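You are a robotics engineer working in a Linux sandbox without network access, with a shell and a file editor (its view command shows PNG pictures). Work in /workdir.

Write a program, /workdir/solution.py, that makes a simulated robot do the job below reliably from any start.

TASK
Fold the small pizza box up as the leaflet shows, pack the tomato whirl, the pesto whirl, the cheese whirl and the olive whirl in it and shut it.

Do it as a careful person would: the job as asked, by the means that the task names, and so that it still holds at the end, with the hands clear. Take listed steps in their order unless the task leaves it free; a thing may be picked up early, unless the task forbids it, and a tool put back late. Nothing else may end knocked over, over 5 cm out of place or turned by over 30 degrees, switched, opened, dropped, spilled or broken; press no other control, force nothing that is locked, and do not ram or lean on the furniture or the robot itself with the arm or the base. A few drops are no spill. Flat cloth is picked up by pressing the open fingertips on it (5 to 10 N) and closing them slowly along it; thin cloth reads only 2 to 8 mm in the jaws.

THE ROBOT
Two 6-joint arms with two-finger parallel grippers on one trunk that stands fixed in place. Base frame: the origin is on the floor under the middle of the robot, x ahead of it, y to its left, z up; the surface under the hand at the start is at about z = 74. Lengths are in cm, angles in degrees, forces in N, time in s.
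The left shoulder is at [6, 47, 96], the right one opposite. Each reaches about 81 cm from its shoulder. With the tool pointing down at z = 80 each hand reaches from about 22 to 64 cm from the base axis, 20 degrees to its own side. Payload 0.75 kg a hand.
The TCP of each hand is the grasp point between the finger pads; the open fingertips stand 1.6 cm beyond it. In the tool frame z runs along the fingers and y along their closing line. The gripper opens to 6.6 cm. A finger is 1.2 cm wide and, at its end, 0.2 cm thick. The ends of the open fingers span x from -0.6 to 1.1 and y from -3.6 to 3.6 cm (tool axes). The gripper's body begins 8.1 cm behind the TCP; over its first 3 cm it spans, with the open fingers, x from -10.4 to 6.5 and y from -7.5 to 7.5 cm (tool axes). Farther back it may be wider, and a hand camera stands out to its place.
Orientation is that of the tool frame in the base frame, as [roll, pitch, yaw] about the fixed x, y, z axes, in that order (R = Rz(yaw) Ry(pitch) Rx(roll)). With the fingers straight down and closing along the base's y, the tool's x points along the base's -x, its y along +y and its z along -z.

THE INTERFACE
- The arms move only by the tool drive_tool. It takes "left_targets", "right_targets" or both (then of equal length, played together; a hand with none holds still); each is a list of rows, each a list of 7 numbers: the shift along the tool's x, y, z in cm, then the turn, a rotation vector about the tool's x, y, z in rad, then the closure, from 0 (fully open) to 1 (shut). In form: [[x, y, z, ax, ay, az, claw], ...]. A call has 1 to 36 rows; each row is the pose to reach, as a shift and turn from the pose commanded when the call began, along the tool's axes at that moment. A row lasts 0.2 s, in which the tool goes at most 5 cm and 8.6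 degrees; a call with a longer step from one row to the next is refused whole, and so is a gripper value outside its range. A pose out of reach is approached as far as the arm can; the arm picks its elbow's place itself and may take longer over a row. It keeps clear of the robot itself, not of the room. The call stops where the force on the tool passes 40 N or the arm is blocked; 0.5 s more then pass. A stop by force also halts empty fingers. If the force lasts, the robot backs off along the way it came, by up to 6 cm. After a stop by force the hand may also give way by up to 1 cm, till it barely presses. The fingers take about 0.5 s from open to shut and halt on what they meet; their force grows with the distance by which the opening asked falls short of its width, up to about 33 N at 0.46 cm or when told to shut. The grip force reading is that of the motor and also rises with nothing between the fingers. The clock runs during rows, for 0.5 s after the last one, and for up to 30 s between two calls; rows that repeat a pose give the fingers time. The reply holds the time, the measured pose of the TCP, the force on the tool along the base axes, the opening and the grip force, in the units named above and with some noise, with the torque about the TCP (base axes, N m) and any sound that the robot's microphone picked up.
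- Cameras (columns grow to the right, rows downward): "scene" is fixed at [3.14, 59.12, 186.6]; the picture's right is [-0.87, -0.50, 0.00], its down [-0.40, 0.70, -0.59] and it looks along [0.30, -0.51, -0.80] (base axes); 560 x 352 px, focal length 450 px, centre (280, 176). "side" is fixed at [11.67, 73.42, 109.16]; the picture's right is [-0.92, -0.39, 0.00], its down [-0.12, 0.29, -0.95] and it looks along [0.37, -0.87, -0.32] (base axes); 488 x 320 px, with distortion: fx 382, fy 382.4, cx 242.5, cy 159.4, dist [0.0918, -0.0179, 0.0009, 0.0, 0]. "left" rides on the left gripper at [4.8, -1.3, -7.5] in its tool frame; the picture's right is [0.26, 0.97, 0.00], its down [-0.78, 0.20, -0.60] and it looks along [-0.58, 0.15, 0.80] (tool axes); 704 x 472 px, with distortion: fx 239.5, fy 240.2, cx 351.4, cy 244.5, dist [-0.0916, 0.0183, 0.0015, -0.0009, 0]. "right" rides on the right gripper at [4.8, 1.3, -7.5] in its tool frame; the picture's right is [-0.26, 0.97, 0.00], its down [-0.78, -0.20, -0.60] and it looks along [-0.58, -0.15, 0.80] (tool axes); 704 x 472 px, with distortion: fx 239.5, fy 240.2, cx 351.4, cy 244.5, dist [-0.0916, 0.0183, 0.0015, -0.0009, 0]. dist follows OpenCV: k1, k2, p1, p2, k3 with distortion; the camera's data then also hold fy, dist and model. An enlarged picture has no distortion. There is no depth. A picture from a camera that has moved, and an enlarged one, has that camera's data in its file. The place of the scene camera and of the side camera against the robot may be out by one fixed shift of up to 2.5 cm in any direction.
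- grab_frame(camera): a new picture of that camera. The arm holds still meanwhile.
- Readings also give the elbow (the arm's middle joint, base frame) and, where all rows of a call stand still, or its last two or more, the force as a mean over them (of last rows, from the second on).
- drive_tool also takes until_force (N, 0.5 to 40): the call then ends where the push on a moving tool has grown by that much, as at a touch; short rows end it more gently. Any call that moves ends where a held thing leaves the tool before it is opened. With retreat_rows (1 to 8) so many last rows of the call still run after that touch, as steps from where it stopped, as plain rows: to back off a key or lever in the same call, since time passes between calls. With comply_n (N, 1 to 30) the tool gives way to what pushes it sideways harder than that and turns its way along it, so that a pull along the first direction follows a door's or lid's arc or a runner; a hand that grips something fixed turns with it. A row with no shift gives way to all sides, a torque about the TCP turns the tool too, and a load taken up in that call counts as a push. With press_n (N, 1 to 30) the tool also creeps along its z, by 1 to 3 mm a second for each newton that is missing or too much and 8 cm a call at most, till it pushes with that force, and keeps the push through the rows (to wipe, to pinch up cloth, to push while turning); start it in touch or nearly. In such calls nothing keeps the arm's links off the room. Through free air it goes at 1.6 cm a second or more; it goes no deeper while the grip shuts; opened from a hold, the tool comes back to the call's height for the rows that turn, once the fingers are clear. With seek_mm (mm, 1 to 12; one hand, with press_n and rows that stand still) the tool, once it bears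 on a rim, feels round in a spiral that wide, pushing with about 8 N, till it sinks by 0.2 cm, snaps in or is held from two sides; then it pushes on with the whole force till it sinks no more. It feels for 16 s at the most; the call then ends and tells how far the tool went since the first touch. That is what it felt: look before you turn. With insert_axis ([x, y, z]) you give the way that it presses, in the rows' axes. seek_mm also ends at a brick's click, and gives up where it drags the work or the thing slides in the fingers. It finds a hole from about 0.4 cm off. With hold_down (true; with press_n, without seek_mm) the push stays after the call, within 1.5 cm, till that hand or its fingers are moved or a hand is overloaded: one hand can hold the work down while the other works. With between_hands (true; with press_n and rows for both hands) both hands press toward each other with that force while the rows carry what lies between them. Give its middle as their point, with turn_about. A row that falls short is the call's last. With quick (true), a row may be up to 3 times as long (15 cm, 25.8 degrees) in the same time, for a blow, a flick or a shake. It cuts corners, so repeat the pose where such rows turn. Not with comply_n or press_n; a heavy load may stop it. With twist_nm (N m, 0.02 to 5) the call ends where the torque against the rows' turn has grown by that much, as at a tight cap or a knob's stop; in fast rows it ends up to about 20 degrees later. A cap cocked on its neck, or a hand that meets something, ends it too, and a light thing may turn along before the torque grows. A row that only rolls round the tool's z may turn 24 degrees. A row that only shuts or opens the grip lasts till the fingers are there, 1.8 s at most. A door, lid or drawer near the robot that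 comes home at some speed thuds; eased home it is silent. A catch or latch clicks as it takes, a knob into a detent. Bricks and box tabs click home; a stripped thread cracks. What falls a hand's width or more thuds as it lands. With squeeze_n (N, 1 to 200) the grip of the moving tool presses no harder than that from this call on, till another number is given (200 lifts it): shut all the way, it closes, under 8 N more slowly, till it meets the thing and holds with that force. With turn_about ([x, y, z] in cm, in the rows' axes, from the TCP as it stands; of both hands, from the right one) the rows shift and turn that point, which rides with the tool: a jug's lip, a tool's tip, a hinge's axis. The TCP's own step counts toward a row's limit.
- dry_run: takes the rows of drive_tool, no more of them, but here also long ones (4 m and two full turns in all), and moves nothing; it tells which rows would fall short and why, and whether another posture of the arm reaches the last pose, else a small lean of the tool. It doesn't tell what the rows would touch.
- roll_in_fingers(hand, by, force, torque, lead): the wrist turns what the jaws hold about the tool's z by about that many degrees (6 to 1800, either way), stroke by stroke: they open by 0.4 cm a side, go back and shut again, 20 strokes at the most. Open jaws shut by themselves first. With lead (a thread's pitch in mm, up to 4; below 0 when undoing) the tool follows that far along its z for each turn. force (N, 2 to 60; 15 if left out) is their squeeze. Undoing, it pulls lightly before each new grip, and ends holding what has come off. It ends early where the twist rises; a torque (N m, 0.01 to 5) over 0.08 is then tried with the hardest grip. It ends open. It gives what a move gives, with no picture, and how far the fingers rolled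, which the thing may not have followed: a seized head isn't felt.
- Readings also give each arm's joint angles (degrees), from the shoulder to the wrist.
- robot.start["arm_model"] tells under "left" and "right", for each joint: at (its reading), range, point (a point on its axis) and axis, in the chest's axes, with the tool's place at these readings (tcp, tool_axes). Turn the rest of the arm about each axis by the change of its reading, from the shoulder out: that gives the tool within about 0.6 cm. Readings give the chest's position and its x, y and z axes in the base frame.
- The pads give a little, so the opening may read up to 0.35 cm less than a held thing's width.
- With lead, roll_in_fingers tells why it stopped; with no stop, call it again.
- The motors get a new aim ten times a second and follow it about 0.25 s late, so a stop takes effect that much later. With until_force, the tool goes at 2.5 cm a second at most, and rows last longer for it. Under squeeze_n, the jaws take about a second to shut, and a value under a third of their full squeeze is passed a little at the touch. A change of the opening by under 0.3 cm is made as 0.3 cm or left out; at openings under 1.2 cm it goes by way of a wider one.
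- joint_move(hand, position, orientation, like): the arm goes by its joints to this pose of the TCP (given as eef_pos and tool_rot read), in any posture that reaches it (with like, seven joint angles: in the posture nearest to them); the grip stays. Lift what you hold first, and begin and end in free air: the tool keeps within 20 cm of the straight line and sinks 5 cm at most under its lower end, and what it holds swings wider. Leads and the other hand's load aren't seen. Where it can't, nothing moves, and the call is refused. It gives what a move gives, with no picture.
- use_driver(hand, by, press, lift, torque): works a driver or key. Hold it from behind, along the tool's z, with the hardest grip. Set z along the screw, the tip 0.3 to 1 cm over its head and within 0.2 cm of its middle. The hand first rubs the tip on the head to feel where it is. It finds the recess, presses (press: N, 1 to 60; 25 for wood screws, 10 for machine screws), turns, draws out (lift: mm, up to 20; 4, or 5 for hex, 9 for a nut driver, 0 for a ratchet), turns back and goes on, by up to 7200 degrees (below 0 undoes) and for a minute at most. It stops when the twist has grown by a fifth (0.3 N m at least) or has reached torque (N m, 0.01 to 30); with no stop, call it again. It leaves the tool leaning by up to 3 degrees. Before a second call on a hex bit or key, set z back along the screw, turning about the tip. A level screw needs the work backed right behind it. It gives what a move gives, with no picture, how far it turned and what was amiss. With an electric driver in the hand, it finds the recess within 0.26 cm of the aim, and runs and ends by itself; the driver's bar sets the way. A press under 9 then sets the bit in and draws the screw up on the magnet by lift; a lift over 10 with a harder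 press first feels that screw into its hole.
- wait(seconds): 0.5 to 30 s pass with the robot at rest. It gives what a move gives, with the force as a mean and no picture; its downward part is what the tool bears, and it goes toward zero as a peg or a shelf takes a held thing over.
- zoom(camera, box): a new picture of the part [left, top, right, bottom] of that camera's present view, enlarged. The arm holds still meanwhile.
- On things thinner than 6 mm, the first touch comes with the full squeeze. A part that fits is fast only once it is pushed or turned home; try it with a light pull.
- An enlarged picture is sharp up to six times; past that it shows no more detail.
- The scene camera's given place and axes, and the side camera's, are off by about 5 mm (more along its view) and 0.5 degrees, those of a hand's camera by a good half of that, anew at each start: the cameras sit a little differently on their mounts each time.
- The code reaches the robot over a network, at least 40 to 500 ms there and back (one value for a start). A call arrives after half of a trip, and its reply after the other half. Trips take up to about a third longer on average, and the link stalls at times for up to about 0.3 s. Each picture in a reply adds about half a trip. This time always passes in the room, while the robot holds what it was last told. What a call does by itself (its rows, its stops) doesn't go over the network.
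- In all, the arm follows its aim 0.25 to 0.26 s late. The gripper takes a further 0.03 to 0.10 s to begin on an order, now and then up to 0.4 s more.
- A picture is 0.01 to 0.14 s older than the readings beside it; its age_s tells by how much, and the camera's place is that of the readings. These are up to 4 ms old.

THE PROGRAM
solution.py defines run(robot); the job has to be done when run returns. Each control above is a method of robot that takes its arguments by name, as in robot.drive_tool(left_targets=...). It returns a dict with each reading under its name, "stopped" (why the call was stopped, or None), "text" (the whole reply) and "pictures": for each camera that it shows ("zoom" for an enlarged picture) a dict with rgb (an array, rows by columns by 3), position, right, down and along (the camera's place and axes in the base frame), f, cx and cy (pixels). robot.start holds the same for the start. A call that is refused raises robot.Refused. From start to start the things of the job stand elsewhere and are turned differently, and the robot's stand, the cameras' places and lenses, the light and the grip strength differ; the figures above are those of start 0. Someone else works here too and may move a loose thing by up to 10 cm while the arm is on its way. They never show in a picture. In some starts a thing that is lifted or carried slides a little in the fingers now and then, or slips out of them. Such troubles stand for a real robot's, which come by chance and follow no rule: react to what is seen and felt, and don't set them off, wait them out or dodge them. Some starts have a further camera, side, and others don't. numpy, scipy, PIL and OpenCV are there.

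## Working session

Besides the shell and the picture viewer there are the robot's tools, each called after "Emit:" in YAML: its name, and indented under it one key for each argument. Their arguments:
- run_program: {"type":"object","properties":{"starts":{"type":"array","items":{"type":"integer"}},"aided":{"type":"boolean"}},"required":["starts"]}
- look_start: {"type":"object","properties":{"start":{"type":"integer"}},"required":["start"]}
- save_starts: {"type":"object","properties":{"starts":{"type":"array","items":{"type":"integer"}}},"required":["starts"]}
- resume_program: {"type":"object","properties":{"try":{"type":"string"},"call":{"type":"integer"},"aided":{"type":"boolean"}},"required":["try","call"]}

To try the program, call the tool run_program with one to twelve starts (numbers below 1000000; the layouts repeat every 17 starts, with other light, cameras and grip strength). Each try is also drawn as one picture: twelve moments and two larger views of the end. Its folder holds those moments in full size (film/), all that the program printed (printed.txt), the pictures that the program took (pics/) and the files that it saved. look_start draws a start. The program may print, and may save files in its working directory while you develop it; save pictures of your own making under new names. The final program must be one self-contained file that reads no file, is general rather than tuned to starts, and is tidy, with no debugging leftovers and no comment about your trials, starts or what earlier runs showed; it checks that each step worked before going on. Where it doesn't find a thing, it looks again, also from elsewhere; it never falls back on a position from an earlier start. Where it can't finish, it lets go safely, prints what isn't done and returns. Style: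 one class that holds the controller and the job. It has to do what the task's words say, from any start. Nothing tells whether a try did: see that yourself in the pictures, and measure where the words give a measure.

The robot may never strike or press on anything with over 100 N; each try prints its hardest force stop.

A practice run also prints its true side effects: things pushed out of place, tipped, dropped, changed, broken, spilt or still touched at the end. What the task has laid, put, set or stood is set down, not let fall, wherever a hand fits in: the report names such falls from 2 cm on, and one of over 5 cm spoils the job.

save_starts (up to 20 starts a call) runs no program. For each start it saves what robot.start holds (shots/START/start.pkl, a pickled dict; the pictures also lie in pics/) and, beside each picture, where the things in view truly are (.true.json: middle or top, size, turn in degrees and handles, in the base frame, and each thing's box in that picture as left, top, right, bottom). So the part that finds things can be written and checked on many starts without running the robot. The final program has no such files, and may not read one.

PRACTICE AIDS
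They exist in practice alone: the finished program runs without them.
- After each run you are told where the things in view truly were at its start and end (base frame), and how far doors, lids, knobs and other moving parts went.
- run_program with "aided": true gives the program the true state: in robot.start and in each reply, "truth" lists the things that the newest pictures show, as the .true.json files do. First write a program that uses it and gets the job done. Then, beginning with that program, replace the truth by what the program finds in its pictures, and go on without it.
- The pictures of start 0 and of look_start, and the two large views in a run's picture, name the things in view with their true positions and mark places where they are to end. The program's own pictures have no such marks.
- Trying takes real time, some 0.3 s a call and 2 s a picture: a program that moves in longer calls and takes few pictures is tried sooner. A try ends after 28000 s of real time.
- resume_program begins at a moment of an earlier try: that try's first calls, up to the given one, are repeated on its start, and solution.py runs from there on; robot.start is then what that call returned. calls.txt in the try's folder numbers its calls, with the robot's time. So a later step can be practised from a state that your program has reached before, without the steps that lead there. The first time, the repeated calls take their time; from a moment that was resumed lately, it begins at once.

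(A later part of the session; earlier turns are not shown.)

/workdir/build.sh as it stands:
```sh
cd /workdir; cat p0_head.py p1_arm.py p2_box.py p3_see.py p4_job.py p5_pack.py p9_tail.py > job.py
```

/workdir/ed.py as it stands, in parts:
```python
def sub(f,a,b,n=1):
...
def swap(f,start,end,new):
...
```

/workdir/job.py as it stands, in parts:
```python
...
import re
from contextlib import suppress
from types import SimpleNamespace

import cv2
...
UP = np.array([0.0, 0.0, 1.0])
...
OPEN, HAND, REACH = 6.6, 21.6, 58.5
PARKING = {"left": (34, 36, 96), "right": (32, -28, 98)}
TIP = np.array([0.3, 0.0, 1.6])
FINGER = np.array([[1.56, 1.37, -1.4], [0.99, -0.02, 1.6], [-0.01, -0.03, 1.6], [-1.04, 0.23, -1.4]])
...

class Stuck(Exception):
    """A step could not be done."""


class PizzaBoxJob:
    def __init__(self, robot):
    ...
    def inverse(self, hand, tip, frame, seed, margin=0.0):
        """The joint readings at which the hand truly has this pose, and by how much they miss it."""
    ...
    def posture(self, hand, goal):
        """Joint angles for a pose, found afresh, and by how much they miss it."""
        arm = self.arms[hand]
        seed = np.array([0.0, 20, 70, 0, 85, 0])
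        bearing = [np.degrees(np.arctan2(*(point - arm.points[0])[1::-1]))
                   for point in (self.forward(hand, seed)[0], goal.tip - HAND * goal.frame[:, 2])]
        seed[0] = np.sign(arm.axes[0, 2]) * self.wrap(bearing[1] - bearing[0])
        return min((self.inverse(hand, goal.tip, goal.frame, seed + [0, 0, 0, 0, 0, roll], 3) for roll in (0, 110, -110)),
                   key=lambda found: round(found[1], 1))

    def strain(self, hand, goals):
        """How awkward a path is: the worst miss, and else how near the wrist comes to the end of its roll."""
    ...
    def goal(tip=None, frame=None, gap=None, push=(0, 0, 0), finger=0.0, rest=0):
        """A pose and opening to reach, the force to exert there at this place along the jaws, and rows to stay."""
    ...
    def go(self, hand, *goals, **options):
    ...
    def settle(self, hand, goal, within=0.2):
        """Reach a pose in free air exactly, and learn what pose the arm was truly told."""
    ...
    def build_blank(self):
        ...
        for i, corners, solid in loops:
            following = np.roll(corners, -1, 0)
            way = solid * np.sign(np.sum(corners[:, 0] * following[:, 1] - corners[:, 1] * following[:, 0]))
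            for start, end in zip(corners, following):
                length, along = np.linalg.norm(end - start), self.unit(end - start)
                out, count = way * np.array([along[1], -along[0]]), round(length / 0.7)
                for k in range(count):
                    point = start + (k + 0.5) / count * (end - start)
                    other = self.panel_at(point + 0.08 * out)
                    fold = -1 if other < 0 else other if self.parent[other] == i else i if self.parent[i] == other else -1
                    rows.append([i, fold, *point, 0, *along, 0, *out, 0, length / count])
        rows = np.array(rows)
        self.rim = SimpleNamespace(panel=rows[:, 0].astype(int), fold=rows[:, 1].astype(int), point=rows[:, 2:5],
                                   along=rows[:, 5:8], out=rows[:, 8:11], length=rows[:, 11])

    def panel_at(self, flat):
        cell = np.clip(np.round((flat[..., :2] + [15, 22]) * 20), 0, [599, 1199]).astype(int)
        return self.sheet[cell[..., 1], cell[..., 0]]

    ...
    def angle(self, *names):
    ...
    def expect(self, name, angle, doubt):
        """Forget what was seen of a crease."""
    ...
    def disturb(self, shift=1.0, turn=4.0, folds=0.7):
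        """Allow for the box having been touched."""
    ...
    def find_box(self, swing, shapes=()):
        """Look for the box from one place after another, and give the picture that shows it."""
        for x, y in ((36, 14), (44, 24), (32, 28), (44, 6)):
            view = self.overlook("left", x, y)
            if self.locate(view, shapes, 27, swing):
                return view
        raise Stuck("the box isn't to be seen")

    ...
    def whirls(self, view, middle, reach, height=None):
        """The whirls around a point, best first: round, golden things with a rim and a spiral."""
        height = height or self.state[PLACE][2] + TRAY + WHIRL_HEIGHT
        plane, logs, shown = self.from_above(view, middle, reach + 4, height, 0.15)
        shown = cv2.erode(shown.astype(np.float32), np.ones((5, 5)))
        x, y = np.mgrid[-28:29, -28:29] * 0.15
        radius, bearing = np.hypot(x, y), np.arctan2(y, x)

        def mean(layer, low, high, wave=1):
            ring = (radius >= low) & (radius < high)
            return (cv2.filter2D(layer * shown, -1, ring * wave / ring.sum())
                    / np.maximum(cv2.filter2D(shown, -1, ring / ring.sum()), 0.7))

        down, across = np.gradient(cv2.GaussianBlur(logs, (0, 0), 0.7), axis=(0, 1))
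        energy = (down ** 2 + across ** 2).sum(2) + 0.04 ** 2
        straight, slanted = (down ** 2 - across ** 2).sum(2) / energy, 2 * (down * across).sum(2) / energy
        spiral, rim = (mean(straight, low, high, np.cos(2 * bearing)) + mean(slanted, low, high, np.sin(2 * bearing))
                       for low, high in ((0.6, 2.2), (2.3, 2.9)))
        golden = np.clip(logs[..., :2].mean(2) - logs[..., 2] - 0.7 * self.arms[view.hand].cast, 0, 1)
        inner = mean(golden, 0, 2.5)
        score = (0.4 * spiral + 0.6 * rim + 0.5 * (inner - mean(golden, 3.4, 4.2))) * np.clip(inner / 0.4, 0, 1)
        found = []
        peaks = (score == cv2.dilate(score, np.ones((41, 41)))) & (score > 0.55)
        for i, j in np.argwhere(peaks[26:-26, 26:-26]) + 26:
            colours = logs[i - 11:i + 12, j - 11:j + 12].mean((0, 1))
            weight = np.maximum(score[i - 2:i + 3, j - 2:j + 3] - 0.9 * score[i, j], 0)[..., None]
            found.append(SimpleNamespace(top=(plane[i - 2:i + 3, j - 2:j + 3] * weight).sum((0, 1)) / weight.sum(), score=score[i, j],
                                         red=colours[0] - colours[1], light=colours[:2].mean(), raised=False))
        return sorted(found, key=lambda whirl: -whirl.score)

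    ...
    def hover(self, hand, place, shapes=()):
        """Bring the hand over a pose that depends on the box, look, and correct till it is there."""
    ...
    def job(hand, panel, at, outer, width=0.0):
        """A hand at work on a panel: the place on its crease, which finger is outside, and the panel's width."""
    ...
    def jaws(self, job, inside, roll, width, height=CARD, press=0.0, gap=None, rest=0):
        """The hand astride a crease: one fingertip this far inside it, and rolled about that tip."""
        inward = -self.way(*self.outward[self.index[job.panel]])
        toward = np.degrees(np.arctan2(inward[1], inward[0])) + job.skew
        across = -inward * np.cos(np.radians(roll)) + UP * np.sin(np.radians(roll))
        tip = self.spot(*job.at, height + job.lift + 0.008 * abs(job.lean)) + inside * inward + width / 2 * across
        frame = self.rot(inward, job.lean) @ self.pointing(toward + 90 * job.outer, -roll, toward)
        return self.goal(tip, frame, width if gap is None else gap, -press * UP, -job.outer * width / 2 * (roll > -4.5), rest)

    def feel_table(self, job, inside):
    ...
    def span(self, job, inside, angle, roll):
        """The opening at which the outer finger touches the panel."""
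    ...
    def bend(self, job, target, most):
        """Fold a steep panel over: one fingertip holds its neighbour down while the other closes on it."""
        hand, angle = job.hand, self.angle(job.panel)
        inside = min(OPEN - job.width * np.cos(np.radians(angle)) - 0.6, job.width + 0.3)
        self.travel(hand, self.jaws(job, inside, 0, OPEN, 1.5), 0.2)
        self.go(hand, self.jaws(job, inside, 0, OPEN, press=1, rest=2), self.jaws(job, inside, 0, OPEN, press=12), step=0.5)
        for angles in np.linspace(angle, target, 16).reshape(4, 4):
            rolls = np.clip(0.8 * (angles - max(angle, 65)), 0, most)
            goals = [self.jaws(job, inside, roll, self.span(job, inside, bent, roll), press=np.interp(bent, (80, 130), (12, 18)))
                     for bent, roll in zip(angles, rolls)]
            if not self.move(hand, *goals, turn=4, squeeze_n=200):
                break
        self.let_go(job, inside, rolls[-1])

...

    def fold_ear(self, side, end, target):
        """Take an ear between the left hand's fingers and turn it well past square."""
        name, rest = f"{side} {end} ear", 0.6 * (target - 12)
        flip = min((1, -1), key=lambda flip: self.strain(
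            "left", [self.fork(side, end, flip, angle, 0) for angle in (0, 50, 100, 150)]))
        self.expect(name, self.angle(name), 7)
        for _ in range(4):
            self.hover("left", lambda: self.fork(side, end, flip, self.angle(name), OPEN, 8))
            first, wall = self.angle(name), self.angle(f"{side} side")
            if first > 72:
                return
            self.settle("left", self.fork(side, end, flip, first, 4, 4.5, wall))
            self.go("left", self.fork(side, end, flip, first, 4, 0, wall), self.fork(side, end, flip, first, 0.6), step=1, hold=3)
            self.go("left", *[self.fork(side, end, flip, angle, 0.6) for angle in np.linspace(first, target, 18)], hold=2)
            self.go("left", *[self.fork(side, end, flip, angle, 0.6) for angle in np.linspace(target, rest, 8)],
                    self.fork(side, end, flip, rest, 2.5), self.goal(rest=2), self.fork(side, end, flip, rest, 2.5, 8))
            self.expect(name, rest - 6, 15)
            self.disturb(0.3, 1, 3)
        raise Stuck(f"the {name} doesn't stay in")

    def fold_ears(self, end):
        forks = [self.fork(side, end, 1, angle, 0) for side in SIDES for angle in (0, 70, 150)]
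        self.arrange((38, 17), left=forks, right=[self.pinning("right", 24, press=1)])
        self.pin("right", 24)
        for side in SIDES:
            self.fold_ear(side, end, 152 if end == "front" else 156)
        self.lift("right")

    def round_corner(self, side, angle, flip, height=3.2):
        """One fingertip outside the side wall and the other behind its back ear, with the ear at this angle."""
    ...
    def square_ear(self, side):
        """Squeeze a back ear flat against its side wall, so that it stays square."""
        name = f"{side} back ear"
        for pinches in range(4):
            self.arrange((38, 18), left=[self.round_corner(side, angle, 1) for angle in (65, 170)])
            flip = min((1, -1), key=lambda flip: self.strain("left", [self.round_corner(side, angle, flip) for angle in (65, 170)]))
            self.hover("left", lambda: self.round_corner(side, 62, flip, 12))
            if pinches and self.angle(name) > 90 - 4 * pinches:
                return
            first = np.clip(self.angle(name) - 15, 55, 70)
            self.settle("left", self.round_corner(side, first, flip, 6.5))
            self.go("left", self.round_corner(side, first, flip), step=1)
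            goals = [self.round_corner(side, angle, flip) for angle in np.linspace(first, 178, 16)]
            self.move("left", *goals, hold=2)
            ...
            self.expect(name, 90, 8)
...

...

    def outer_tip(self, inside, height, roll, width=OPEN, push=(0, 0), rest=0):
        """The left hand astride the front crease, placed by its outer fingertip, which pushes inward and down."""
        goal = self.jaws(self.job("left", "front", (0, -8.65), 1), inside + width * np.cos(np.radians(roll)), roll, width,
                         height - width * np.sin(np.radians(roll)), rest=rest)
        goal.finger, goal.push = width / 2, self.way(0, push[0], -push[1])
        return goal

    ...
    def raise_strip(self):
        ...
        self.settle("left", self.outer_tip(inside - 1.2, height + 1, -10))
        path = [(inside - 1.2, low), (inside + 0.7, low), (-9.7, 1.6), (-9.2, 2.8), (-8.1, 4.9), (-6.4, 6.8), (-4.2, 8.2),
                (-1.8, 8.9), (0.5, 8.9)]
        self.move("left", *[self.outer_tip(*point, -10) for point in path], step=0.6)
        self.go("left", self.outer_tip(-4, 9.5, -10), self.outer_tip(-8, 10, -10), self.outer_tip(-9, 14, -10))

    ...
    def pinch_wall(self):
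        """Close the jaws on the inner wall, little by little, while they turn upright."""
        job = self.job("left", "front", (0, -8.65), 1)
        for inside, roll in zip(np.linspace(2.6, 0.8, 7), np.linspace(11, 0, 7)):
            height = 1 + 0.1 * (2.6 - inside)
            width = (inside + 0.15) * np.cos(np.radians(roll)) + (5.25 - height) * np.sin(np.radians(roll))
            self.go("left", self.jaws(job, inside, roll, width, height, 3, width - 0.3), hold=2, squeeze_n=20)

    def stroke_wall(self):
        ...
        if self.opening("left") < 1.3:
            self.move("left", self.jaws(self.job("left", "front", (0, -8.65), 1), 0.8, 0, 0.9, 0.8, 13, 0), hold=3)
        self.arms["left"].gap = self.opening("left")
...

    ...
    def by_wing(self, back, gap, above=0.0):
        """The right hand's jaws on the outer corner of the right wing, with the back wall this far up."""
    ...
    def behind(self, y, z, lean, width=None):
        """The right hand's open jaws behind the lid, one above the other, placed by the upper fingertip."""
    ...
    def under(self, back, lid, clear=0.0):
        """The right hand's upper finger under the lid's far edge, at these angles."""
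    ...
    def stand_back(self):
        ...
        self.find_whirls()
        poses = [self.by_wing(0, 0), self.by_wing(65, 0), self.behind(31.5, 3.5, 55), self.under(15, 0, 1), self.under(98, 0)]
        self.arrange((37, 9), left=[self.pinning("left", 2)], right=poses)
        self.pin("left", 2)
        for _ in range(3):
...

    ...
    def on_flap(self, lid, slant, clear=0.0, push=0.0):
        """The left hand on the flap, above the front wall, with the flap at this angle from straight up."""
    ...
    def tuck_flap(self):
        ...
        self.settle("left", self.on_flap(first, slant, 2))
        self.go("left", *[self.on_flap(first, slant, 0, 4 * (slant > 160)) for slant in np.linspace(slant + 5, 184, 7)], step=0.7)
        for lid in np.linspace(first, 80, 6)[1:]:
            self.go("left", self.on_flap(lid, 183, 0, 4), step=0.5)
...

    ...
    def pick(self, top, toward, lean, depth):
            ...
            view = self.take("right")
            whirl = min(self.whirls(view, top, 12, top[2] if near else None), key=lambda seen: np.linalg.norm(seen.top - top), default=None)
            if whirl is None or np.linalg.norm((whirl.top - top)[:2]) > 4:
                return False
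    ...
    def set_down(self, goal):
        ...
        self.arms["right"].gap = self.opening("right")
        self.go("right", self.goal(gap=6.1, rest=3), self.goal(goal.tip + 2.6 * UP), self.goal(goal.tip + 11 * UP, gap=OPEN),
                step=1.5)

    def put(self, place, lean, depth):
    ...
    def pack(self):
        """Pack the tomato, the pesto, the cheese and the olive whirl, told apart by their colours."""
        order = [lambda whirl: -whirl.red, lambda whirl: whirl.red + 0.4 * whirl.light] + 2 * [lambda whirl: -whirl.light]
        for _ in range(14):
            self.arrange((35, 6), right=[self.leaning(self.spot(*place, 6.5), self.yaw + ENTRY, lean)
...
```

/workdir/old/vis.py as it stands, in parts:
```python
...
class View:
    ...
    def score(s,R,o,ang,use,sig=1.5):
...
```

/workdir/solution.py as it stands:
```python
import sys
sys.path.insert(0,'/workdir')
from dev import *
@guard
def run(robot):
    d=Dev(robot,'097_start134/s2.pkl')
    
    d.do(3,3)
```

```bash
cd /workdir && python3 - <<'E'
from ed import *
sub('p1_arm.py','''        return min((self.inverse(hand, goal.tip, goal.frame, seed + [0, 0, 0, 0, 0, roll], 3) for roll in (0, 110, -110)),
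                   key=lambda found: round(found[1], 1))
''','''        found = [self.inverse(hand, goal.tip, goal.frame, seed + [0, 0, 0, 0, 0, roll], 3) for roll in (0, 110, -110)]
        return min(found, key=lambda posture: round(posture[1], 1))
''')
sub('p2_box.py','''                    other = self.panel_at(point + 0.08 * out)
                    fold = -1 if other < 0 else other if self.parent[other] == i else i if self.parent[i] == other else -1
''','''                    fold = self.crease_between(i, self.panel_at(point + 0.08 * out))
''')
sub('p2_box.py','''    def panel_at(self, flat):
''','''    def crease_between(self, panel, other):
        """Which of two panels hinges on the other; -1 if neither does."""
        if other < 0:
            return -1
        return other if self.parent[other] == panel else panel if self.parent[panel] == other else -1

    def panel_at(self, flat):
''')
sub('p3_see.py','''            found.append(SimpleNamespace(top=(plane[i - 2:i + 3, j - 2:j + 3] * weight).sum((0, 1)) / weight.sum(), score=score[i, j],
                                         red=colours[0] - colours[1], light=colours[:2].mean(), raised=False))
''','''            top = (plane[i - 2:i + 3, j - 2:j + 3] * weight).sum((0, 1)) / weight.sum()
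            found.append(SimpleNamespace(top=top, score=score[i, j], red=colours[0] - colours[1],
                                         light=colours[:2].mean(), raised=False))
''')
sub('p4_job.py','''        return self.goal(tip, frame, width if gap is None else gap, -press * UP, -job.outer * width / 2 * (roll > -4.5), rest)
''','''        finger = -job.outer * width / 2 * (roll > -4.5)
        return self.goal(tip, frame, width if gap is None else gap, -press * UP, finger, rest)
''')
sub('p4_job.py','''        self.go(hand, self.jaws(job, inside, 0, OPEN, press=1, rest=2), self.jaws(job, inside, 0, OPEN, press=12), step=0.5)
''','''        self.go(hand, self.jaws(job, inside, 0, OPEN, press=1, rest=2), self.jaws(job, inside, 0, OPEN, press=12),
                step=0.5)
''')
sub('p4_job.py','''            goals = [self.jaws(job, inside, roll, self.span(job, inside, bent, roll), press=np.interp(bent, (80, 130), (12, 18)))
                     for bent, roll in zip(angles, rolls)]
''','''            goals = [self.jaws(job, inside, roll, self.span(job, inside, bent, roll), press=press)
                     for bent, roll, press in zip(angles, rolls, np.interp(angles, (80, 130), (12, 18)))]
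''')
swap('p4_job.py','''    def fold_ear(self, side, end, target):''','''    def fold_ears(self, end):''','''    def fold_ear(self, side, end, target):
        """Take an ear between the left hand's fingers and turn it well past square."""
        name, rest = f"{side} {end} ear", 0.6 * (target - 12)
        flip = min((1, -1), key=lambda flip: self.strain(
            "left", [self.fork(side, end, flip, angle, 0) for angle in (0, 50, 100, 150)]))
        fork = partial(self.fork, side, end, flip)
        self.expect(name, self.angle(name), 7)
        for _ in range(4):
            self.hover("left", lambda: fork(self.angle(name), OPEN, 8))
            first, wall = self.angle(name), self.angle(f"{side} side")
            if first > 72:
                return
            self.settle("left", fork(first, 4, 4.5, wall))
            self.go("left", fork(first, 4, 0, wall), fork(first, 0.6), step=1, hold=3)
            self.go("left", *[fork(angle, 0.6) for angle in np.linspace(first, target, 18)], hold=2)
            self.go("left", *[fork(angle, 0.6) for angle in np.linspace(target, rest, 8)],
                    fork(rest, 2.5), self.goal(rest=2), fork(rest, 2.5, 8))
            self.expect(name, rest - 6, 15)
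            self.disturb(0.3, 1, 3)
        raise Stuck(f"the {name} doesn't stay in")

''')
sub('p0_head.py','from contextlib import suppress\n','from contextlib import suppress\nfrom functools import partial\n')
sub('p4_job.py','''            flip = min((1, -1), key=lambda flip: self.strain("left", [self.round_corner(side, angle, flip) for angle in (65, 170)]))
''','''            flip = min((1, -1), key=lambda flip: self.strain(
                "left", [self.round_corner(side, angle, flip) for angle in (65, 170)]))
''')
sub('p4_job.py','''        goal = self.jaws(self.job("left", "front", (0, -8.65), 1), inside + width * np.cos(np.radians(roll)), roll, width,
                         height - width * np.sin(np.radians(roll)), rest=rest)
''','''        goal = self.at_front(inside + width * np.cos(np.radians(roll)), roll, width,
                             height - width * np.sin(np.radians(roll)), rest=rest)
''')
sub('p4_job.py','''    def outer_tip(self, inside, height, roll, width=OPEN, push=(0, 0), rest=0):
''','''    def at_front(self, *pose, **options):
        """The left hand astride the front crease, placed by its inner fingertip."""
        return self.jaws(self.job("left", "front", (0, -8.65), 1), *pose, **options)

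    def outer_tip(self, inside, height, roll, width=OPEN, push=(0, 0), rest=0):
''')
sub('p4_job.py','''        job = self.job("left", "front", (0, -8.65), 1)
        for inside, roll in zip(np.linspace(2.6''','''        for inside, roll in zip(np.linspace(2.6''')
sub('p4_job.py','''self.jaws(job, inside, roll, width, height, 3, width - 0.3)''','''self.at_front(inside, roll, width, height, 3, width - 0.3)''')
sub('p4_job.py','''self.jaws(self.job("left", "front", (0, -8.65), 1), 0.8, 0, 0.9, 0.8, 13, 0)''','''self.at_front(0.8, 0, 0.9, 0.8, 13, 0)''')
sub('p4_job.py','''        path = [(inside - 1.2, low), (inside + 0.7, low), (-9.7, 1.6), (-9.2, 2.8), (-8.1, 4.9), (-6.4, 6.8), (-4.2, 8.2),
                (-1.8, 8.9), (0.5, 8.9)]
''','''        path = [(inside - 1.2, low), (inside + 0.7, low), (-9.7, 1.6), (-9.2, 2.8), (-8.1, 4.9), (-6.4, 6.8),
                (-4.2, 8.2), (-1.8, 8.9), (0.5, 8.9)]
''')
sub('p4_job.py','''        poses = [self.by_wing(0, 0), self.by_wing(65, 0), self.behind(31.5, 3.5, 55), self.under(15, 0, 1), self.under(98, 0)]
''','''        poses = [self.by_wing(0, 0), self.by_wing(65, 0), self.behind(31.5, 3.5, 55), self.under(15, 0, 1),
                 self.under(98, 0)]
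''')
sub('p4_job.py','''        self.go("left", *[self.on_flap(first, slant, 0, 4 * (slant > 160)) for slant in np.linspace(slant + 5, 184, 7)], step=0.7)
''','''        slants = np.linspace(slant + 5, 184, 7)
        self.go("left", *[self.on_flap(first, slant, 0, 4 * (slant > 160)) for slant in slants], step=0.7)
''')
sub('p5_pack.py','''        found = []
        for x, y in ([] if self.loose is None else [self.loose.mean(0)[:2] - [3, 0]]) + [(40, -34), (50, -20), (46, -6), (32, -22)]:
''','''        found, last_seen = [], [] if self.loose is None else [self.loose.mean(0)[:2] - [3, 0]]
        for x, y in (*last_seen, *LOOKOUTS["right"]):
''')
sub('p3_see.py','for x, y in ((36, 14), (44, 24), (32, 28), (44, 6)):','for x, y in LOOKOUTS["left"]:')
sub('p0_head.py','''TIP = np.array(''','''LOOKOUTS = {"left": [(36, 14), (44, 24), (32, 28), (44, 6)], "right": [(40, -34), (50, -20), (46, -6), (32, -22)]}
TIP = np.array(''')
sub('p5_pack.py','''            whirl = min(self.whirls(view, top, 12, top[2] if near else None), key=lambda seen: np.linalg.norm(seen.top - top), default=None)
''','''            seen = self.whirls(view, top, 12, top[2] if near else None)
            whirl = min(seen, key=lambda other: np.linalg.norm(other.top - top), default=None)
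''')
sub('p5_pack.py','''        self.go("right", self.goal(gap=6.1, rest=3), self.goal(goal.tip + 2.6 * UP), self.goal(goal.tip + 11 * UP, gap=OPEN),
                step=1.5)
''','''        self.go("right", self.goal(gap=6.1, rest=3), self.goal(goal.tip + 2.6 * UP),
                self.goal(goal.tip + 11 * UP, gap=OPEN), step=1.5)
''')
sub('p5_pack.py','''        order = [lambda whirl: -whirl.red, lambda whirl: whirl.red + 0.4 * whirl.light] + 2 * [lambda whirl: -whirl.light]
''','''        order = [lambda whirl: -whirl.red, lambda whirl: whirl.red + 0.4 * whirl.light, lambda whirl: -whirl.light,
                 lambda whirl: whirl.light]
''')
sub('p0_head.py','''class Stuck(Exception):
    """A step could not be done."""


''','')
import glob,re
for f in glob.glob('/workdir/p[0-9]_*.py'):
    s=open(f).read(); open(f,'w').write(s.replace('Stuck','RuntimeError'))
E
grep -n Stuck *.py go | head; sh build.sh; awk 'length>120 {print FILENAME": "FNR": "$0}' p[0-9]_*.py; python3 -c "
import job, numpy as np, importlib.util
sp=importlib.util.spec_from_file_location('o','old/job_099.py'); o=importlib.util.module_from_spec(sp); sp.loader.exec_module(o)
import pickle,glob,types
st=pickle.load(open(glob.glob('shots/*/start.pkl')[0],'rb'))
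r=types.SimpleNamespace(start=st)
a=job.PizzaBoxJob(r); b=o.PizzaBoxJob(r)
print((a.rim.fold==b.rim.fold).all())
g,h=a.outer_tip(-3,2,-10,push=(1,2)),b.outer_tip(-3,2,-10,push=(1,2)); print(np.allclose(g.tip,h.tip),np.allclose(g.frame,h.frame))
"; cat dev.py | head -150
```

```text
e3.py:26:            except Stuck as e: sys.stdout=out; print(n,e); s.withdraw()
e5.py:38:                except Stuck as e: print(json.dumps(dict(err=str(e))),file=out); s.withdraw(); s.disturb(2,6,2); s.find_box(48,())
e5.py:51:        except Stuck as e: print(json.dumps(dict(err=str(e))),file=out); s.withdraw(); s.disturb(2,6,2); s.find_box(48,())
job.py:80:class Stuck(Exception):
job.py:244:                    raise Stuck(f"the {hand} hand can't reach {np.round(at, 1)}")
job.py:292:            raise Stuck(f"the {hand} hand was stopped")
job.py:308:                raise Stuck(f"the {hand} hand is held back")
job.py:725:            raise Stuck("the box isn't where it was expected")
job.py:738:        raise Stuck("the box isn't to be seen")
job.py:1044:        raise Stuck(f"the {job.hand} hand is caught")
True
True True
import os,sys,pickle,time,traceback,inspect
os.environ.setdefault('OPENBLAS_NUM_THREADS','1')
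from job import *
np.set_printoptions(suppress=True,precision=2,linewidth=220)
NM={'front wall':'front','wall top':'top','inner wall':'inner','back wall':'back','lid flap':'flap','right lid wing':'right wing','left lid wing':'left wing'}
def short(n): return ''.join(w[0] for w in n.split()) if ' ' in n else n[:2]
class Link:
    def __init__(s,r,n=0): s.r=r; s.start=r.start; s.n=n; s.T={}; s.fresh={}; s.note(r.start); s.Refused=r.Refused; s.t=0
    def note(s,o):
        s.fresh={}
        for t in o.get('truth',[]):
            n=t['name'].replace('small pizza box','').strip(); s.fresh[NM.get(n,n) or 'box']=t
        s.T.update(s.fresh); s.t=o.get('time_s',getattr(s,'t',0))
    def __getattr__(s,k):
        f=getattr(s.r,k)
        def g(**a):
            o=f(**a); s.n+=1; s.note(o)
            ex=[l[:170] for l in o['text'].split('\n') if not l.startswith(('left_','right_','time_s','chest','left joints','right joints','stops so far'))]
            if ex and k=='drive_tool': print('   !!',s.n,[e[:110] for e in ex])
            return o
        return g
class Dev(PizzaBoxJob):
    def __init__(s,robot,state=None):
        if not isinstance(robot,Off): sys.stdout=open('log.txt','w',buffering=1)
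        if state:
            s.table=s.loose=None; s.clicks=0; s.limit=60.5; s.dropped=False; s.missed=[]
            s.__dict__.update(pickle.load(open(state if state[0]=='/' else '/workdir/runs/'+state,'rb'))); s.robot=Link(robot,s.calls); s.robot.T={**s.T,**s.robot.T}; s.build_blank()
            for a in s.arms.values(): a.gain=getattr(a,'gain',.9); a.held=getattr(a,'held',None); a.trust=getattr(a,'trust',0)
        else: super().__init__(Link(robot))
        s.dump=True; s.told={}
    def save(s,name):
        s.calls=s.robot.n; s.T=s.robot.T; s.reading={k:v for k,v in s.reading.items() if k!='pictures'}
        pickle.dump({k:v for k,v in s.__dict__.items() if k not in('robot','sheet')},open(name+'.pkl','wb')); print('SAVED',name,'at call',s.calls)
    def tr(s,all=False):
        T=s.robot.T; b=T.get('box'); now={short(n):round(t['now']) for n,t in T.items() if 'now' in t}
        if b: now['@']=f"{b['centre'][0]},{b['centre'][1]},{b['yaw']%360:.0f}"+(f" tilt{b['tilt']}" if b['tilt'] else '')
        o={k:v for k,v in now.items() if (all and v!=0) or (v!=s.told.get(k,0) if k=='@' else abs(v-s.told.get(k,0))>1)}; s.told.update(o)
        return ' '.join(f'{k}={v}' for k,v in o.items())
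    def draw(s,view,state):
        im=view.rgb.copy(); e=s.edges(view,state,np.ones(15,bool),3)
        if e:
            for uv,l,f in zip(e.pixels,e.like.max(1),e.free):
                if f: cv2.circle(im,tuple(np.round(uv*8).astype(int)),10,(0,255,0) if l>.35 else (255,0,0),-1,cv2.LINE_AA,3)
        return im
    def fit(s,view,starts=()):
        f=super().fit(view,starts); s.fits.append(f); return f
    def locate(s,view,shapes=(),reach=12,swing=36):
        k=dict(reach=reach,swing=swing)
        pri=(s.state.copy(),s.spread.copy()); s.fits=[]; ok=super().locate(view,shapes,**k); T=s.robot.fresh
        f=next((f for f in s.fits if f.state is s.state),None) or max(s.fits,key=lambda f:f.evidence); st=f.state
        b=s.robot.T.get('box'); e=f"({st[12]-b['centre'][0]:.1f},{st[13]-b['centre'][1]:.1f},{s.wrap(st[17]-b['yaw']):.0f})" if b else ''
        sd=np.sqrt(np.diag(s.spread))
        a=' '.join(f"{short(n)}={st[18+i]:.0f}"+(f"/{T[n]['now']:.0f}" if n in T else '') for n,i in s.index.items() if i and(pri[1][18+i,18+i]>36 or(shapes and n in shapes[0])or(n in T and abs(T[n]['now']-st[18+i])>7)))
        print(f" {s.robot.n} look {view.hand[0]} {'ok' if ok else 'FAIL'} {f.evidence:.0f}/{f.amount:.0f} {[round(f.evidence) for f in s.fits] if len(s.fits)>1 else ''} box {st[12]:.1f},{st[13]:.1f},{st[17]:.0f} e{e} {a}")
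        if s.dump:
            cv2.imwrite(f'v{s.robot.n:03d}.jpg',s.draw(view,st)[:,:,::-1],[1,80]); s.fits=[]
            pickle.dump((pri,shapes,k,{k:v for k,v in s.reading.items() if k!='pictures'},view.hand,{h:(a.mount,a.cast,a.held) for h,a in s.arms.items()},T,{**s.pic,'rgb':cv2.imencode('.png',s.pic['rgb'])[1]}),open(f'v{s.robot.n:03d}.pk','wb'))
        return ok
    def find_mount(s,view):
        f=super().find_mount(view)
        if f[0]>s.arms[view.hand].trust: print(' ',s.robot.n,'mount',view.hand,round(f[0],2),f[1])
        return f
    def prepare(s,hand,picture):
        s.pic=picture; return super().prepare(hand,picture)
    def save(s,name):
        s.calls=s.robot.n; s.T=s.robot.T; s.reading={k:v for k,v in s.reading.items() if k!='pictures'}
        pickle.dump({k:v for k,v in s.__dict__.items() if k not in('robot','sheet','pic','fits')},open(name+'.pkl','wb')); print('SAVED',name,'at call',s.calls)
    def move(s,h,*goals,**k):
        ok=super().move(h,*goals,**k); f=sys._getframe(1)
        while f.f_code.co_name in('go','carry','lift'): f=f.f_back
        tag=f.f_code.co_name; ch=s.tr()
        if tag in('settle','travel') and ok and not ch: return ok
        tip,R=s.pose(h); a=s.arms[h]; aim=s.forward(h,a.aim+s.state[OFFSETS[h]])[0]; B=s.rot(UP,s.yaw); v=lambda x,n:','.join(f'{c:.{n}f}' for c in x)
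        print(f"   {s.robot.n} {tag} {h[0]}{'' if ok else ' STOP'} at {v(s.in_box(tip),1)} e {v((tip-aim)@B,1)} w{s.opening(h):.1f}/{a.gap:.1f} g{s.reading[h+'_grip_force']:.0f} F{v(s.reading[h+'_force'],0)} | {ch}")
        return ok
    def feel_table(s,job,inside):
        super().feel_table(job,inside); print('     lift',round(job.lift,2))
    def bring(s,place):
        print(' ',s.robot.n,'bring',np.round(s.state[[12,13,17]],1),'->',place); super().bring(place)
    def attempt(s,name,step,creases,shapes):
        i=[x[0] for x in s.steps_of_job()].index(name); ok=super().attempt(name,step,creases,shapes)
        print(f"== {i} {name}: {'ok' if ok else 'FAILED'} t={s.robot.t:.0f} | {s.tr(True)}"); s.save(f's{i}'); return ok
    def do(s,a,b=99):
        for st in s.steps_of_job()[a:b+1]:
            if not s.attempt(*st): return False
        if b==99: s.withdraw()
        return True
    def snap(s,name,p=None,r=10,cam='side'):
        if not hasattr(s,'cams'): s.cams={}
        if cam not in s.cams: s.cams[cam]={k:v for k,v in s.robot.grab_frame(camera=cam)['pictures'][cam].items()}
        c=s.cams[cam]; d=(s.spot(0,0,3) if p is None else p)-c['position']; z=d@c['along']; u=c['cx']+c['f']*(d@c['right'])/z; v=c['cy']+c['f']*(d@c['down'])/z; w=c['f']*r/z; H,W=c['rgb'].shape[:2]
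        o=s.robot.zoom(camera=cam,box=[int(x) for x in np.clip([u-1.5*w,v-w,u+1.5*w,v+w],0,[W,H,W,H])]); cv2.imwrite(name+'.png',o['pictures']['zoom']['rgb'][:,:,::-1])
    def whirls(s,view,middle,reach,height=None):
        F=PizzaBoxJob.whirls(s,view,middle,reach,height); W={k[:3]:np.array(t['centre']) for k,t in s.robot.T.items() if 'whirl' in k}; o=[]; im=view.rgb.copy()
        for f in F:
            k=min(W,key=lambda k:np.linalg.norm((W[k]-f.top)[:2])) if W else ''
            o.append(f"{k} {f.score:.2f} {np.round((f.top-(W[k] if W else 0))[:2],1)}")
            a=np.linspace(0,6.28,24)
            for uv in s.project(view,s.camera(view,s.state),f.top+2.6*np.c_[np.cos(a),np.sin(a),0*a]): cv2.circle(im,tuple(np.round(uv).astype(int)),1,(0,255,255),-1)
        print(f" {s.robot.n} whirls",' | '.join(o))
        if s.dump: cv2.imwrite(f'w{s.robot.n:03d}.jpg',im[:,:,::-1],[1,80])
        return F
    def find_raised(s,whirls,view,aside):
        z=[w.top[2] for w in whirls]; super().find_raised(whirls,view,aside); W={k[:3]:np.array(t['centre']) for k,t in s.robot.T.items() if 'whirl' in k}
        print('     raised',[round(float(w.top[2]-a),1) for w,a in zip(whirls,z)],{k:np.round(s.in_box(c),1).tolist() for k,c in W.items()})
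    def find_table(s,views):
        super().find_table(views); near=lambda y:next((x for x in np.arange(5,60,.5) if (s.table@[x,y,1]).max()<0),-1)
        print('  table near edge at y=-10,5,20,35:',[float(near(y)) for y in(-10,5,20,35)],'left end',max([y for y in range(70) if (s.table@[42,y,1]).max()<0]),'tray',s.loose.mean(0))
def guard(f):
    def run(robot):
        try: f(robot)
        except Exception as e: print(''.join(l for l in traceback.format_exc().splitlines(True) if '^^' not in l and '~~' not in l)[-900:])
    return run
class Off:
    offline=1; Refused=Exception
    def __init__(s,n):
        import json
        s.start=pickle.load(open(f'/workdir/shots/{n}/start.pkl','rb')); s.start['truth']=[t for c in s.start['pictures'] for t in json.load(open(f'/workdir/shots/{n}/pics/000_{c}.true.json'))['things']]
def replay(path,start=7):
    d=Dev(Off(start%17)); d.dump=False; pri,shapes,k,d.reading,hand,arms,T,pic=pickle.load(open(path,'rb')); d.state,d.spread=pri[0].copy(),pri[1].copy()
    st=os.path.dirname(path)+'/s0.pkl'
    if os.path.exists(st): d.arms=pickle.load(open(st,'rb'))['arms']
    for h,(m,c,held) in arms.items(): d.arms[h].mount,d.arms[h].cast,d.arms[h].held=m,c,held
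    d.robot.fresh=T; d.robot.T=T; return d,d.prepare(hand,{**pic,'rgb':cv2.imdecode(pic['rgb'],1)}),shapes,k
```

```bash
cd /workdir && ./go 0 99 && cat solution.py && python3 -c "import dev"
```

```text
import sys
sys.path.insert(0,'/workdir')
from dev import *
@guard
def run(robot):
    d=Dev(robot)
    
    d.do(0,99)
```

Emit:
run_program:
  starts: [100,151,118,119,120,121,122,123,124,125,126,127]
  aided: true

```text
start 100: the program ran to its end; ended at 1337 s after 726 calls; force stops 1, the hardest at 40 N; side effects: none; picture: runs/100_start100/film.png
truly, at the start (base frame, cm): small pizza box middle [31.0, 19.3, 74.1], turned -108.0 degrees; tomato whirl middle [56.8, -17.4, 75.5], turned -50.0 degrees; small pizza box inside top [31.1, 19.2, 74.3], turned -108.0 degrees; pesto whirl middle [62.4, -23.9, 75.5], turned 20.0 degrees; cheese whirl middle [63.4, -11.8, 75.5], turned 90.0 degrees; olive whirl middle [68.9, -18.4, 75.5], turned 160.0 degrees; small baking tray middle [62.9, -17.9, 74.5], turned -50.0 degrees; small pizza box right side middle [27.7, 9.1, 74.1], turned to -0.0 degrees (shut 90.0, open 0.0); small pizza box right back ear middle [38.3, 5.7, 74.1], turned to 0.0 degrees (shut 90.0, open 0.0); small pizza box right front ear middle [17.0, 12.6, 74.1], turned to -0.0 degrees (shut 90.0, open 0.0); small pizza box back wall middle [41.7, 15.8, 74.1], turned to -0.0 degrees (shut 90.0, open 0.0); small pizza box front wall middle [20.3, 22.7, 74.1], turned to -0.0 degrees (shut 90.0, open 0.0); small pizza box wall top middle [17.5, 23.6, 74.1], turned to -0.0 degrees (shut 90.0, open 0.0); small pizza box right lid wing middle [49.2, 3.2, 74.1], turned to 0.0 degrees (shut 90.0, open 0.0); small pizza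 box inner wall middle [14.8, 24.5, 74.1], turned to -0.0 degrees (shut 90.0, open 0.0); small pizza box left side middle [34.3, 29.5, 74.1], turned to -0.0 degrees (shut 90.0, open 0.0)
truly, at the end (base frame, cm): small pizza box middle [35.1, 7.5, 74.1], turned -180.0 degrees; tomato whirl middle [32.8, 5.4, 75.4], turned -35.0 degrees; small pizza box inside top [35.1, 7.4, 74.3], turned -180.0 degrees; pesto whirl middle [39.1, 5.1, 75.4], turned 12.0 degrees; cheese whirl middle [33.1, 11.0, 75.4], turned 92.0 degrees; olive whirl middle [39.4, 11.8, 75.4], turned 166.0 degrees; small pizza box wall top middle [35.0, 15.9, 79.3], turned to 84.1 degrees (shut 90.0, open 0.0); small pizza box front wall middle [35.0, 16.2, 76.7], turned to 89.5 degrees (shut 90.0, open 0.0); small pizza box inner wall middle [35.0, 15.5, 76.8], turned to 95.0 degrees (shut 90.0, open 0.0); small pizza box right front ear middle [29.8, 15.9, 76.7], turned to 89.6 degrees (shut 90.0, open 0.0); small pizza box left front ear middle [40.2, 15.9, 76.7], turned to 89.6 degrees (shut 90.0, open 0.0); small pizza box lid flap middle [35.0, 15.1, 76.6], turned to 85.9 degrees (shut 90.0, open 0.0); small pizza box lid middle [35.1, 6.9, 79.0], turned to 93.9 degrees (shut 90.0, open 0.0); small pizza box back wall middle [35.1, -1.2, 76.7], turned to 88.0 degrees (shut 90.0, open 0.0); small pizza box right back ear middle [29.8, -0.7, 76.7], turned to 92.9 degrees (shut 90.0, open 0.0); small pizza box right side middle [26.9, 7.5, 76.7], turned to 89.6 degrees (shut 90.0, open 0.0)
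truly, parts that move: small pizza box right side turns from 90 (shut) to 0 (open) degrees: -0 at the start, -0 to 139.4 on the way, 89.6 at the end; small pizza box right back ear turns from 90 (shut) to 0 (open) degrees: 0 at the start, -9.6 to 172 on the way, 92.9 at the end; small pizza box right front ear turns from 90 (shut) to 0 (open) degrees: -0 at the start, -9.7 to 147.8 on the way, 89.6 at the end; small pizza box back wall turns from 90 (shut) to 0 (open) degrees: -0 at the start, -0.7 to 90.6 on the way, 88 at the end; small pizza box front wall turns from 90 (shut) to 0 (open) degrees: -0 at the start, -0 to 90.5 on the way, 89.5 at the end; small pizza box wall top turns from 90 (shut) to 0 (open) degrees: -0 at the start, -0.1 to 97.3 on the way, 84.1 at the end; small pizza box right lid wing turns from 90 (shut) to 0 (open) degrees: 0 at the start, 0 to 171.5 on the way, 90.2 at the end; small pizza box inner wall turns from 90 (shut) to 0 (open) degrees: -0 at the start, -0 to 107.8 on the way, 95 at the end

start 151: the program ran to its end; ended at 1572 s after 809 calls; force stops 3, the hardest at 40 N; side effects: none; picture: runs/100_start151/film.png
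truly, at the start (base frame, cm): small pizza box middle [31.0, 19.3, 74.1], turned -108.0 degrees; tomato whirl middle [56.8, -17.4, 75.5], turned -50.0 degrees; small pizza box inside top [31.1, 19.2, 74.3], turned -108.0 degrees; pesto whirl middle [62.4, -23.9, 75.5], turned 20.0 degrees; cheese whirl middle [63.4, -11.8, 75.5], turned 90.0 degrees; olive whirl middle [68.9, -18.4, 75.5], turned 160.0 degrees; small pizza box right side middle [27.7, 9.1, 74.1], turned to -0.0 degrees (shut 90.0, open 0.0); small pizza box right front ear middle [17.0, 12.6, 74.1], turned to -0.0 degrees (shut 90.0, open 0.0); small pizza box right back ear middle [38.3, 5.7, 74.1], turned to 0.0 degrees (shut 90.0, open 0.0); small pizza box front wall middle [20.3, 22.7, 74.1], turned to -0.0 degrees (shut 90.0, open 0.0); small pizza box wall top middle [17.5, 23.6, 74.1], turned to -0.0 degrees (shut 90.0, open 0.0); small pizza box back wall middle [41.7, 15.8, 74.1], turned to -0.0 degrees (shut 90.0, open 0.0); small pizza box inner wall middle [14.8, 24.5, 74.1], turned to -0.0 degrees (shut 90.0, open 0.0); small pizza box left side middle [34.3, 29.5, 74.1], turned to -0.0 degrees (shut 90.0, open 0.0); small pizza box left front ear middle [23.6, 32.9, 74.1], turned to -0.0 degrees (shut 90.0, open 0.0); small pizza box left back ear middle [44.9, 26.0, 74.1], turned to 0.0 degrees (shut 90.0, open 0.0)
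truly, at the end (base frame, cm): small pizza box middle [34.2, 6.2, 74.1], turned -180.0 degrees; tomato whirl middle [32.4, 3.9, 75.4], turned -51.0 degrees; small pizza box inside top [34.2, 6.1, 74.3], turned -180.0 degrees; pesto whirl middle [39.0, 3.6, 75.4], turned 11.0 degrees; cheese whirl middle [32.3, 10.3, 75.4], turned 92.0 degrees; olive whirl middle [38.8, 10.3, 75.4], turned 167.0 degrees; small pizza box wall top middle [34.1, 14.6, 79.3], turned to 83.6 degrees (shut 90.0, open 0.0); small pizza box front wall middle [34.1, 14.9, 76.7], turned to 89.5 degrees (shut 90.0, open 0.0); small pizza box inner wall middle [34.1, 14.2, 76.8], turned to 95.6 degrees (shut 90.0, open 0.0); small pizza box left front ear middle [39.4, 14.6, 76.7], turned to 89.6 degrees (shut 90.0, open 0.0); small pizza box right front ear middle [28.9, 14.6, 76.7], turned to 89.6 degrees (shut 90.0, open 0.0); small pizza box lid flap middle [34.1, 13.8, 76.8], turned to 86.8 degrees (shut 90.0, open 0.0); small pizza box back wall middle [34.2, -2.5, 76.7], turned to 88.2 degrees (shut 90.0, open 0.0); small pizza box right back ear middle [28.9, -1.9, 76.7], turned to 94.9 degrees (shut 90.0, open 0.0); small pizza box lid middle [34.2, 5.6, 79.1], turned to 93.1 degrees (shut 90.0, open 0.0); small pizza box left back ear middle [39.6, -1.8, 76.7], turned to 94.9 degrees (shut 90.0, open 0.0)
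truly, parts that move: small pizza box right side turns from 90 (shut) to 0 (open) degrees: -0 at the start, -0 to 142 on the way, 89.7 at the end; small pizza box right front ear turns from 90 (shut) to 0 (open) degrees: -0 at the start, -14.2 to 148.7 on the way, 89.6 at the end; small pizza box right back ear turns from 90 (shut) to 0 (open) degrees: 0 at the start, -14.2 to 172 on the way, 94.9 at the end; small pizza box front wall turns from 90 (shut) to 0 (open) degrees: -0 at the start, -0.1 to 90.5 on the way, 89.5 at the end; small pizza box wall top turns from 90 (shut) to 0 (open) degrees: -0 at the start, -0.2 to 98 on the way, 83.6 at the end; small pizza box back wall turns from 90 (shut) to 0 (open) degrees: -0 at the start, -7.5 to 90.7 on the way, 88.2 at the end; small pizza box inner wall turns from 90 (shut) to 0 (open) degrees: -0 at the start, -0.1 to 110 on the way, 95.6 at the end; small pizza box left side turns from 90 (shut) to 0 (open) degrees: -0 at the start, -0 to 139.3 on the way, 89.7 at the end

start 118: the program ran to its end; ended at 1711 s after 837 calls; force stops 2, the hardest at 40 N; side effects: none; picture: runs/100_start118/film.png
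truly, at the start (base frame, cm): small pizza box middle [35.6, 9.7, 74.1], turned 173.0 degrees; tomato whirl middle [31.8, -39.0, 75.5], turned -69.0 degrees; small pizza box inside top [35.6, 9.5, 74.3], turned 173.0 degrees; pesto whirl middle [34.8, -47.0, 75.5], turned 1.0 degrees; cheese whirl middle [39.8, -35.9, 75.5], turned 71.0 degrees; olive whirl middle [42.9, -44.0, 75.5], turned 141.0 degrees; small pizza box back wall middle [34.2, -1.5, 74.1], turned to -0.0 degrees (shut 90.0, open 0.0); small pizza box right back ear middle [23.6, -0.1, 74.1], turned to 0.0 degrees (shut 90.0, open 0.0); small baking tray middle [37.3, -41.5, 74.5], turned -69.0 degrees; small pizza box lid middle [32.8, -12.1, 74.1], turned to 0.0 degrees (shut 90.0, open 0.0); small pizza box right lid wing middle [23.2, -11.2, 74.1], turned to 0.0 degrees (shut 90.0, open 0.0); small pizza box right side middle [24.9, 11.0, 74.1], turned to -0.0 degrees (shut 90.0, open 0.0); small pizza box left back ear middle [44.8, -2.8, 74.1], turned to 0.0 degrees (shut 90.0, open 0.0); small pizza box left lid wing middle [42.4, -13.6, 74.1], turned to 0.0 degrees (shut 90.0, open 0.0); small pizza box lid flap middle [31.6, -22.2, 74.1], turned to 0.0 degrees (shut 90.0, open 0.0); small pizza box left side middle [46.2, 8.3, 74.1], turned to -0.0 degrees (shut 90.0, open 0.0)
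truly, at the end (base frame, cm): small pizza box middle [35.0, 5.9, 74.1], turned -180.0 degrees; tomato whirl middle [32.9, 3.8, 75.4], turned -79.0 degrees; small pizza box inside top [35.0, 5.7, 74.3], turned -180.0 degrees; pesto whirl middle [39.1, 3.7, 75.4], turned -7.0 degrees; cheese whirl middle [32.9, 9.9, 75.4], turned 68.0 degrees; olive whirl middle [39.1, 10.0, 75.4], turned 137.0 degrees; small pizza box wall top middle [34.9, 14.3, 79.3], turned to 85.4 degrees (shut 90.0, open 0.0); small baking tray middle [37.3, -41.5, 74.5], turned -69.0 degrees; small pizza box front wall middle [34.9, 14.6, 76.7], turned to 89.5 degrees (shut 90.0, open 0.0); small pizza box inner wall middle [34.9, 13.9, 76.8], turned to 93.7 degrees (shut 90.0, open 0.0); small pizza box left front ear middle [40.1, 14.3, 76.7], turned to 89.6 degrees (shut 90.0, open 0.0); small pizza box lid flap middle [34.9, 13.5, 76.5], turned to 86.2 degrees (shut 90.0, open 0.0); small pizza box back wall middle [35.0, -2.8, 76.7], turned to 88.5 degrees (shut 90.0, open 0.0); small pizza box left back ear middle [40.3, -2.4, 76.7], turned to 89.7 degrees (shut 90.0, open 0.0); small pizza box lid middle [35.0, 5.3, 78.9], turned to 93.8 degrees (shut 90.0, open 0.0); small pizza box right side middle [26.8, 5.9, 76.7], turned to 89.6 degrees (shut 90.0, open 0.0)
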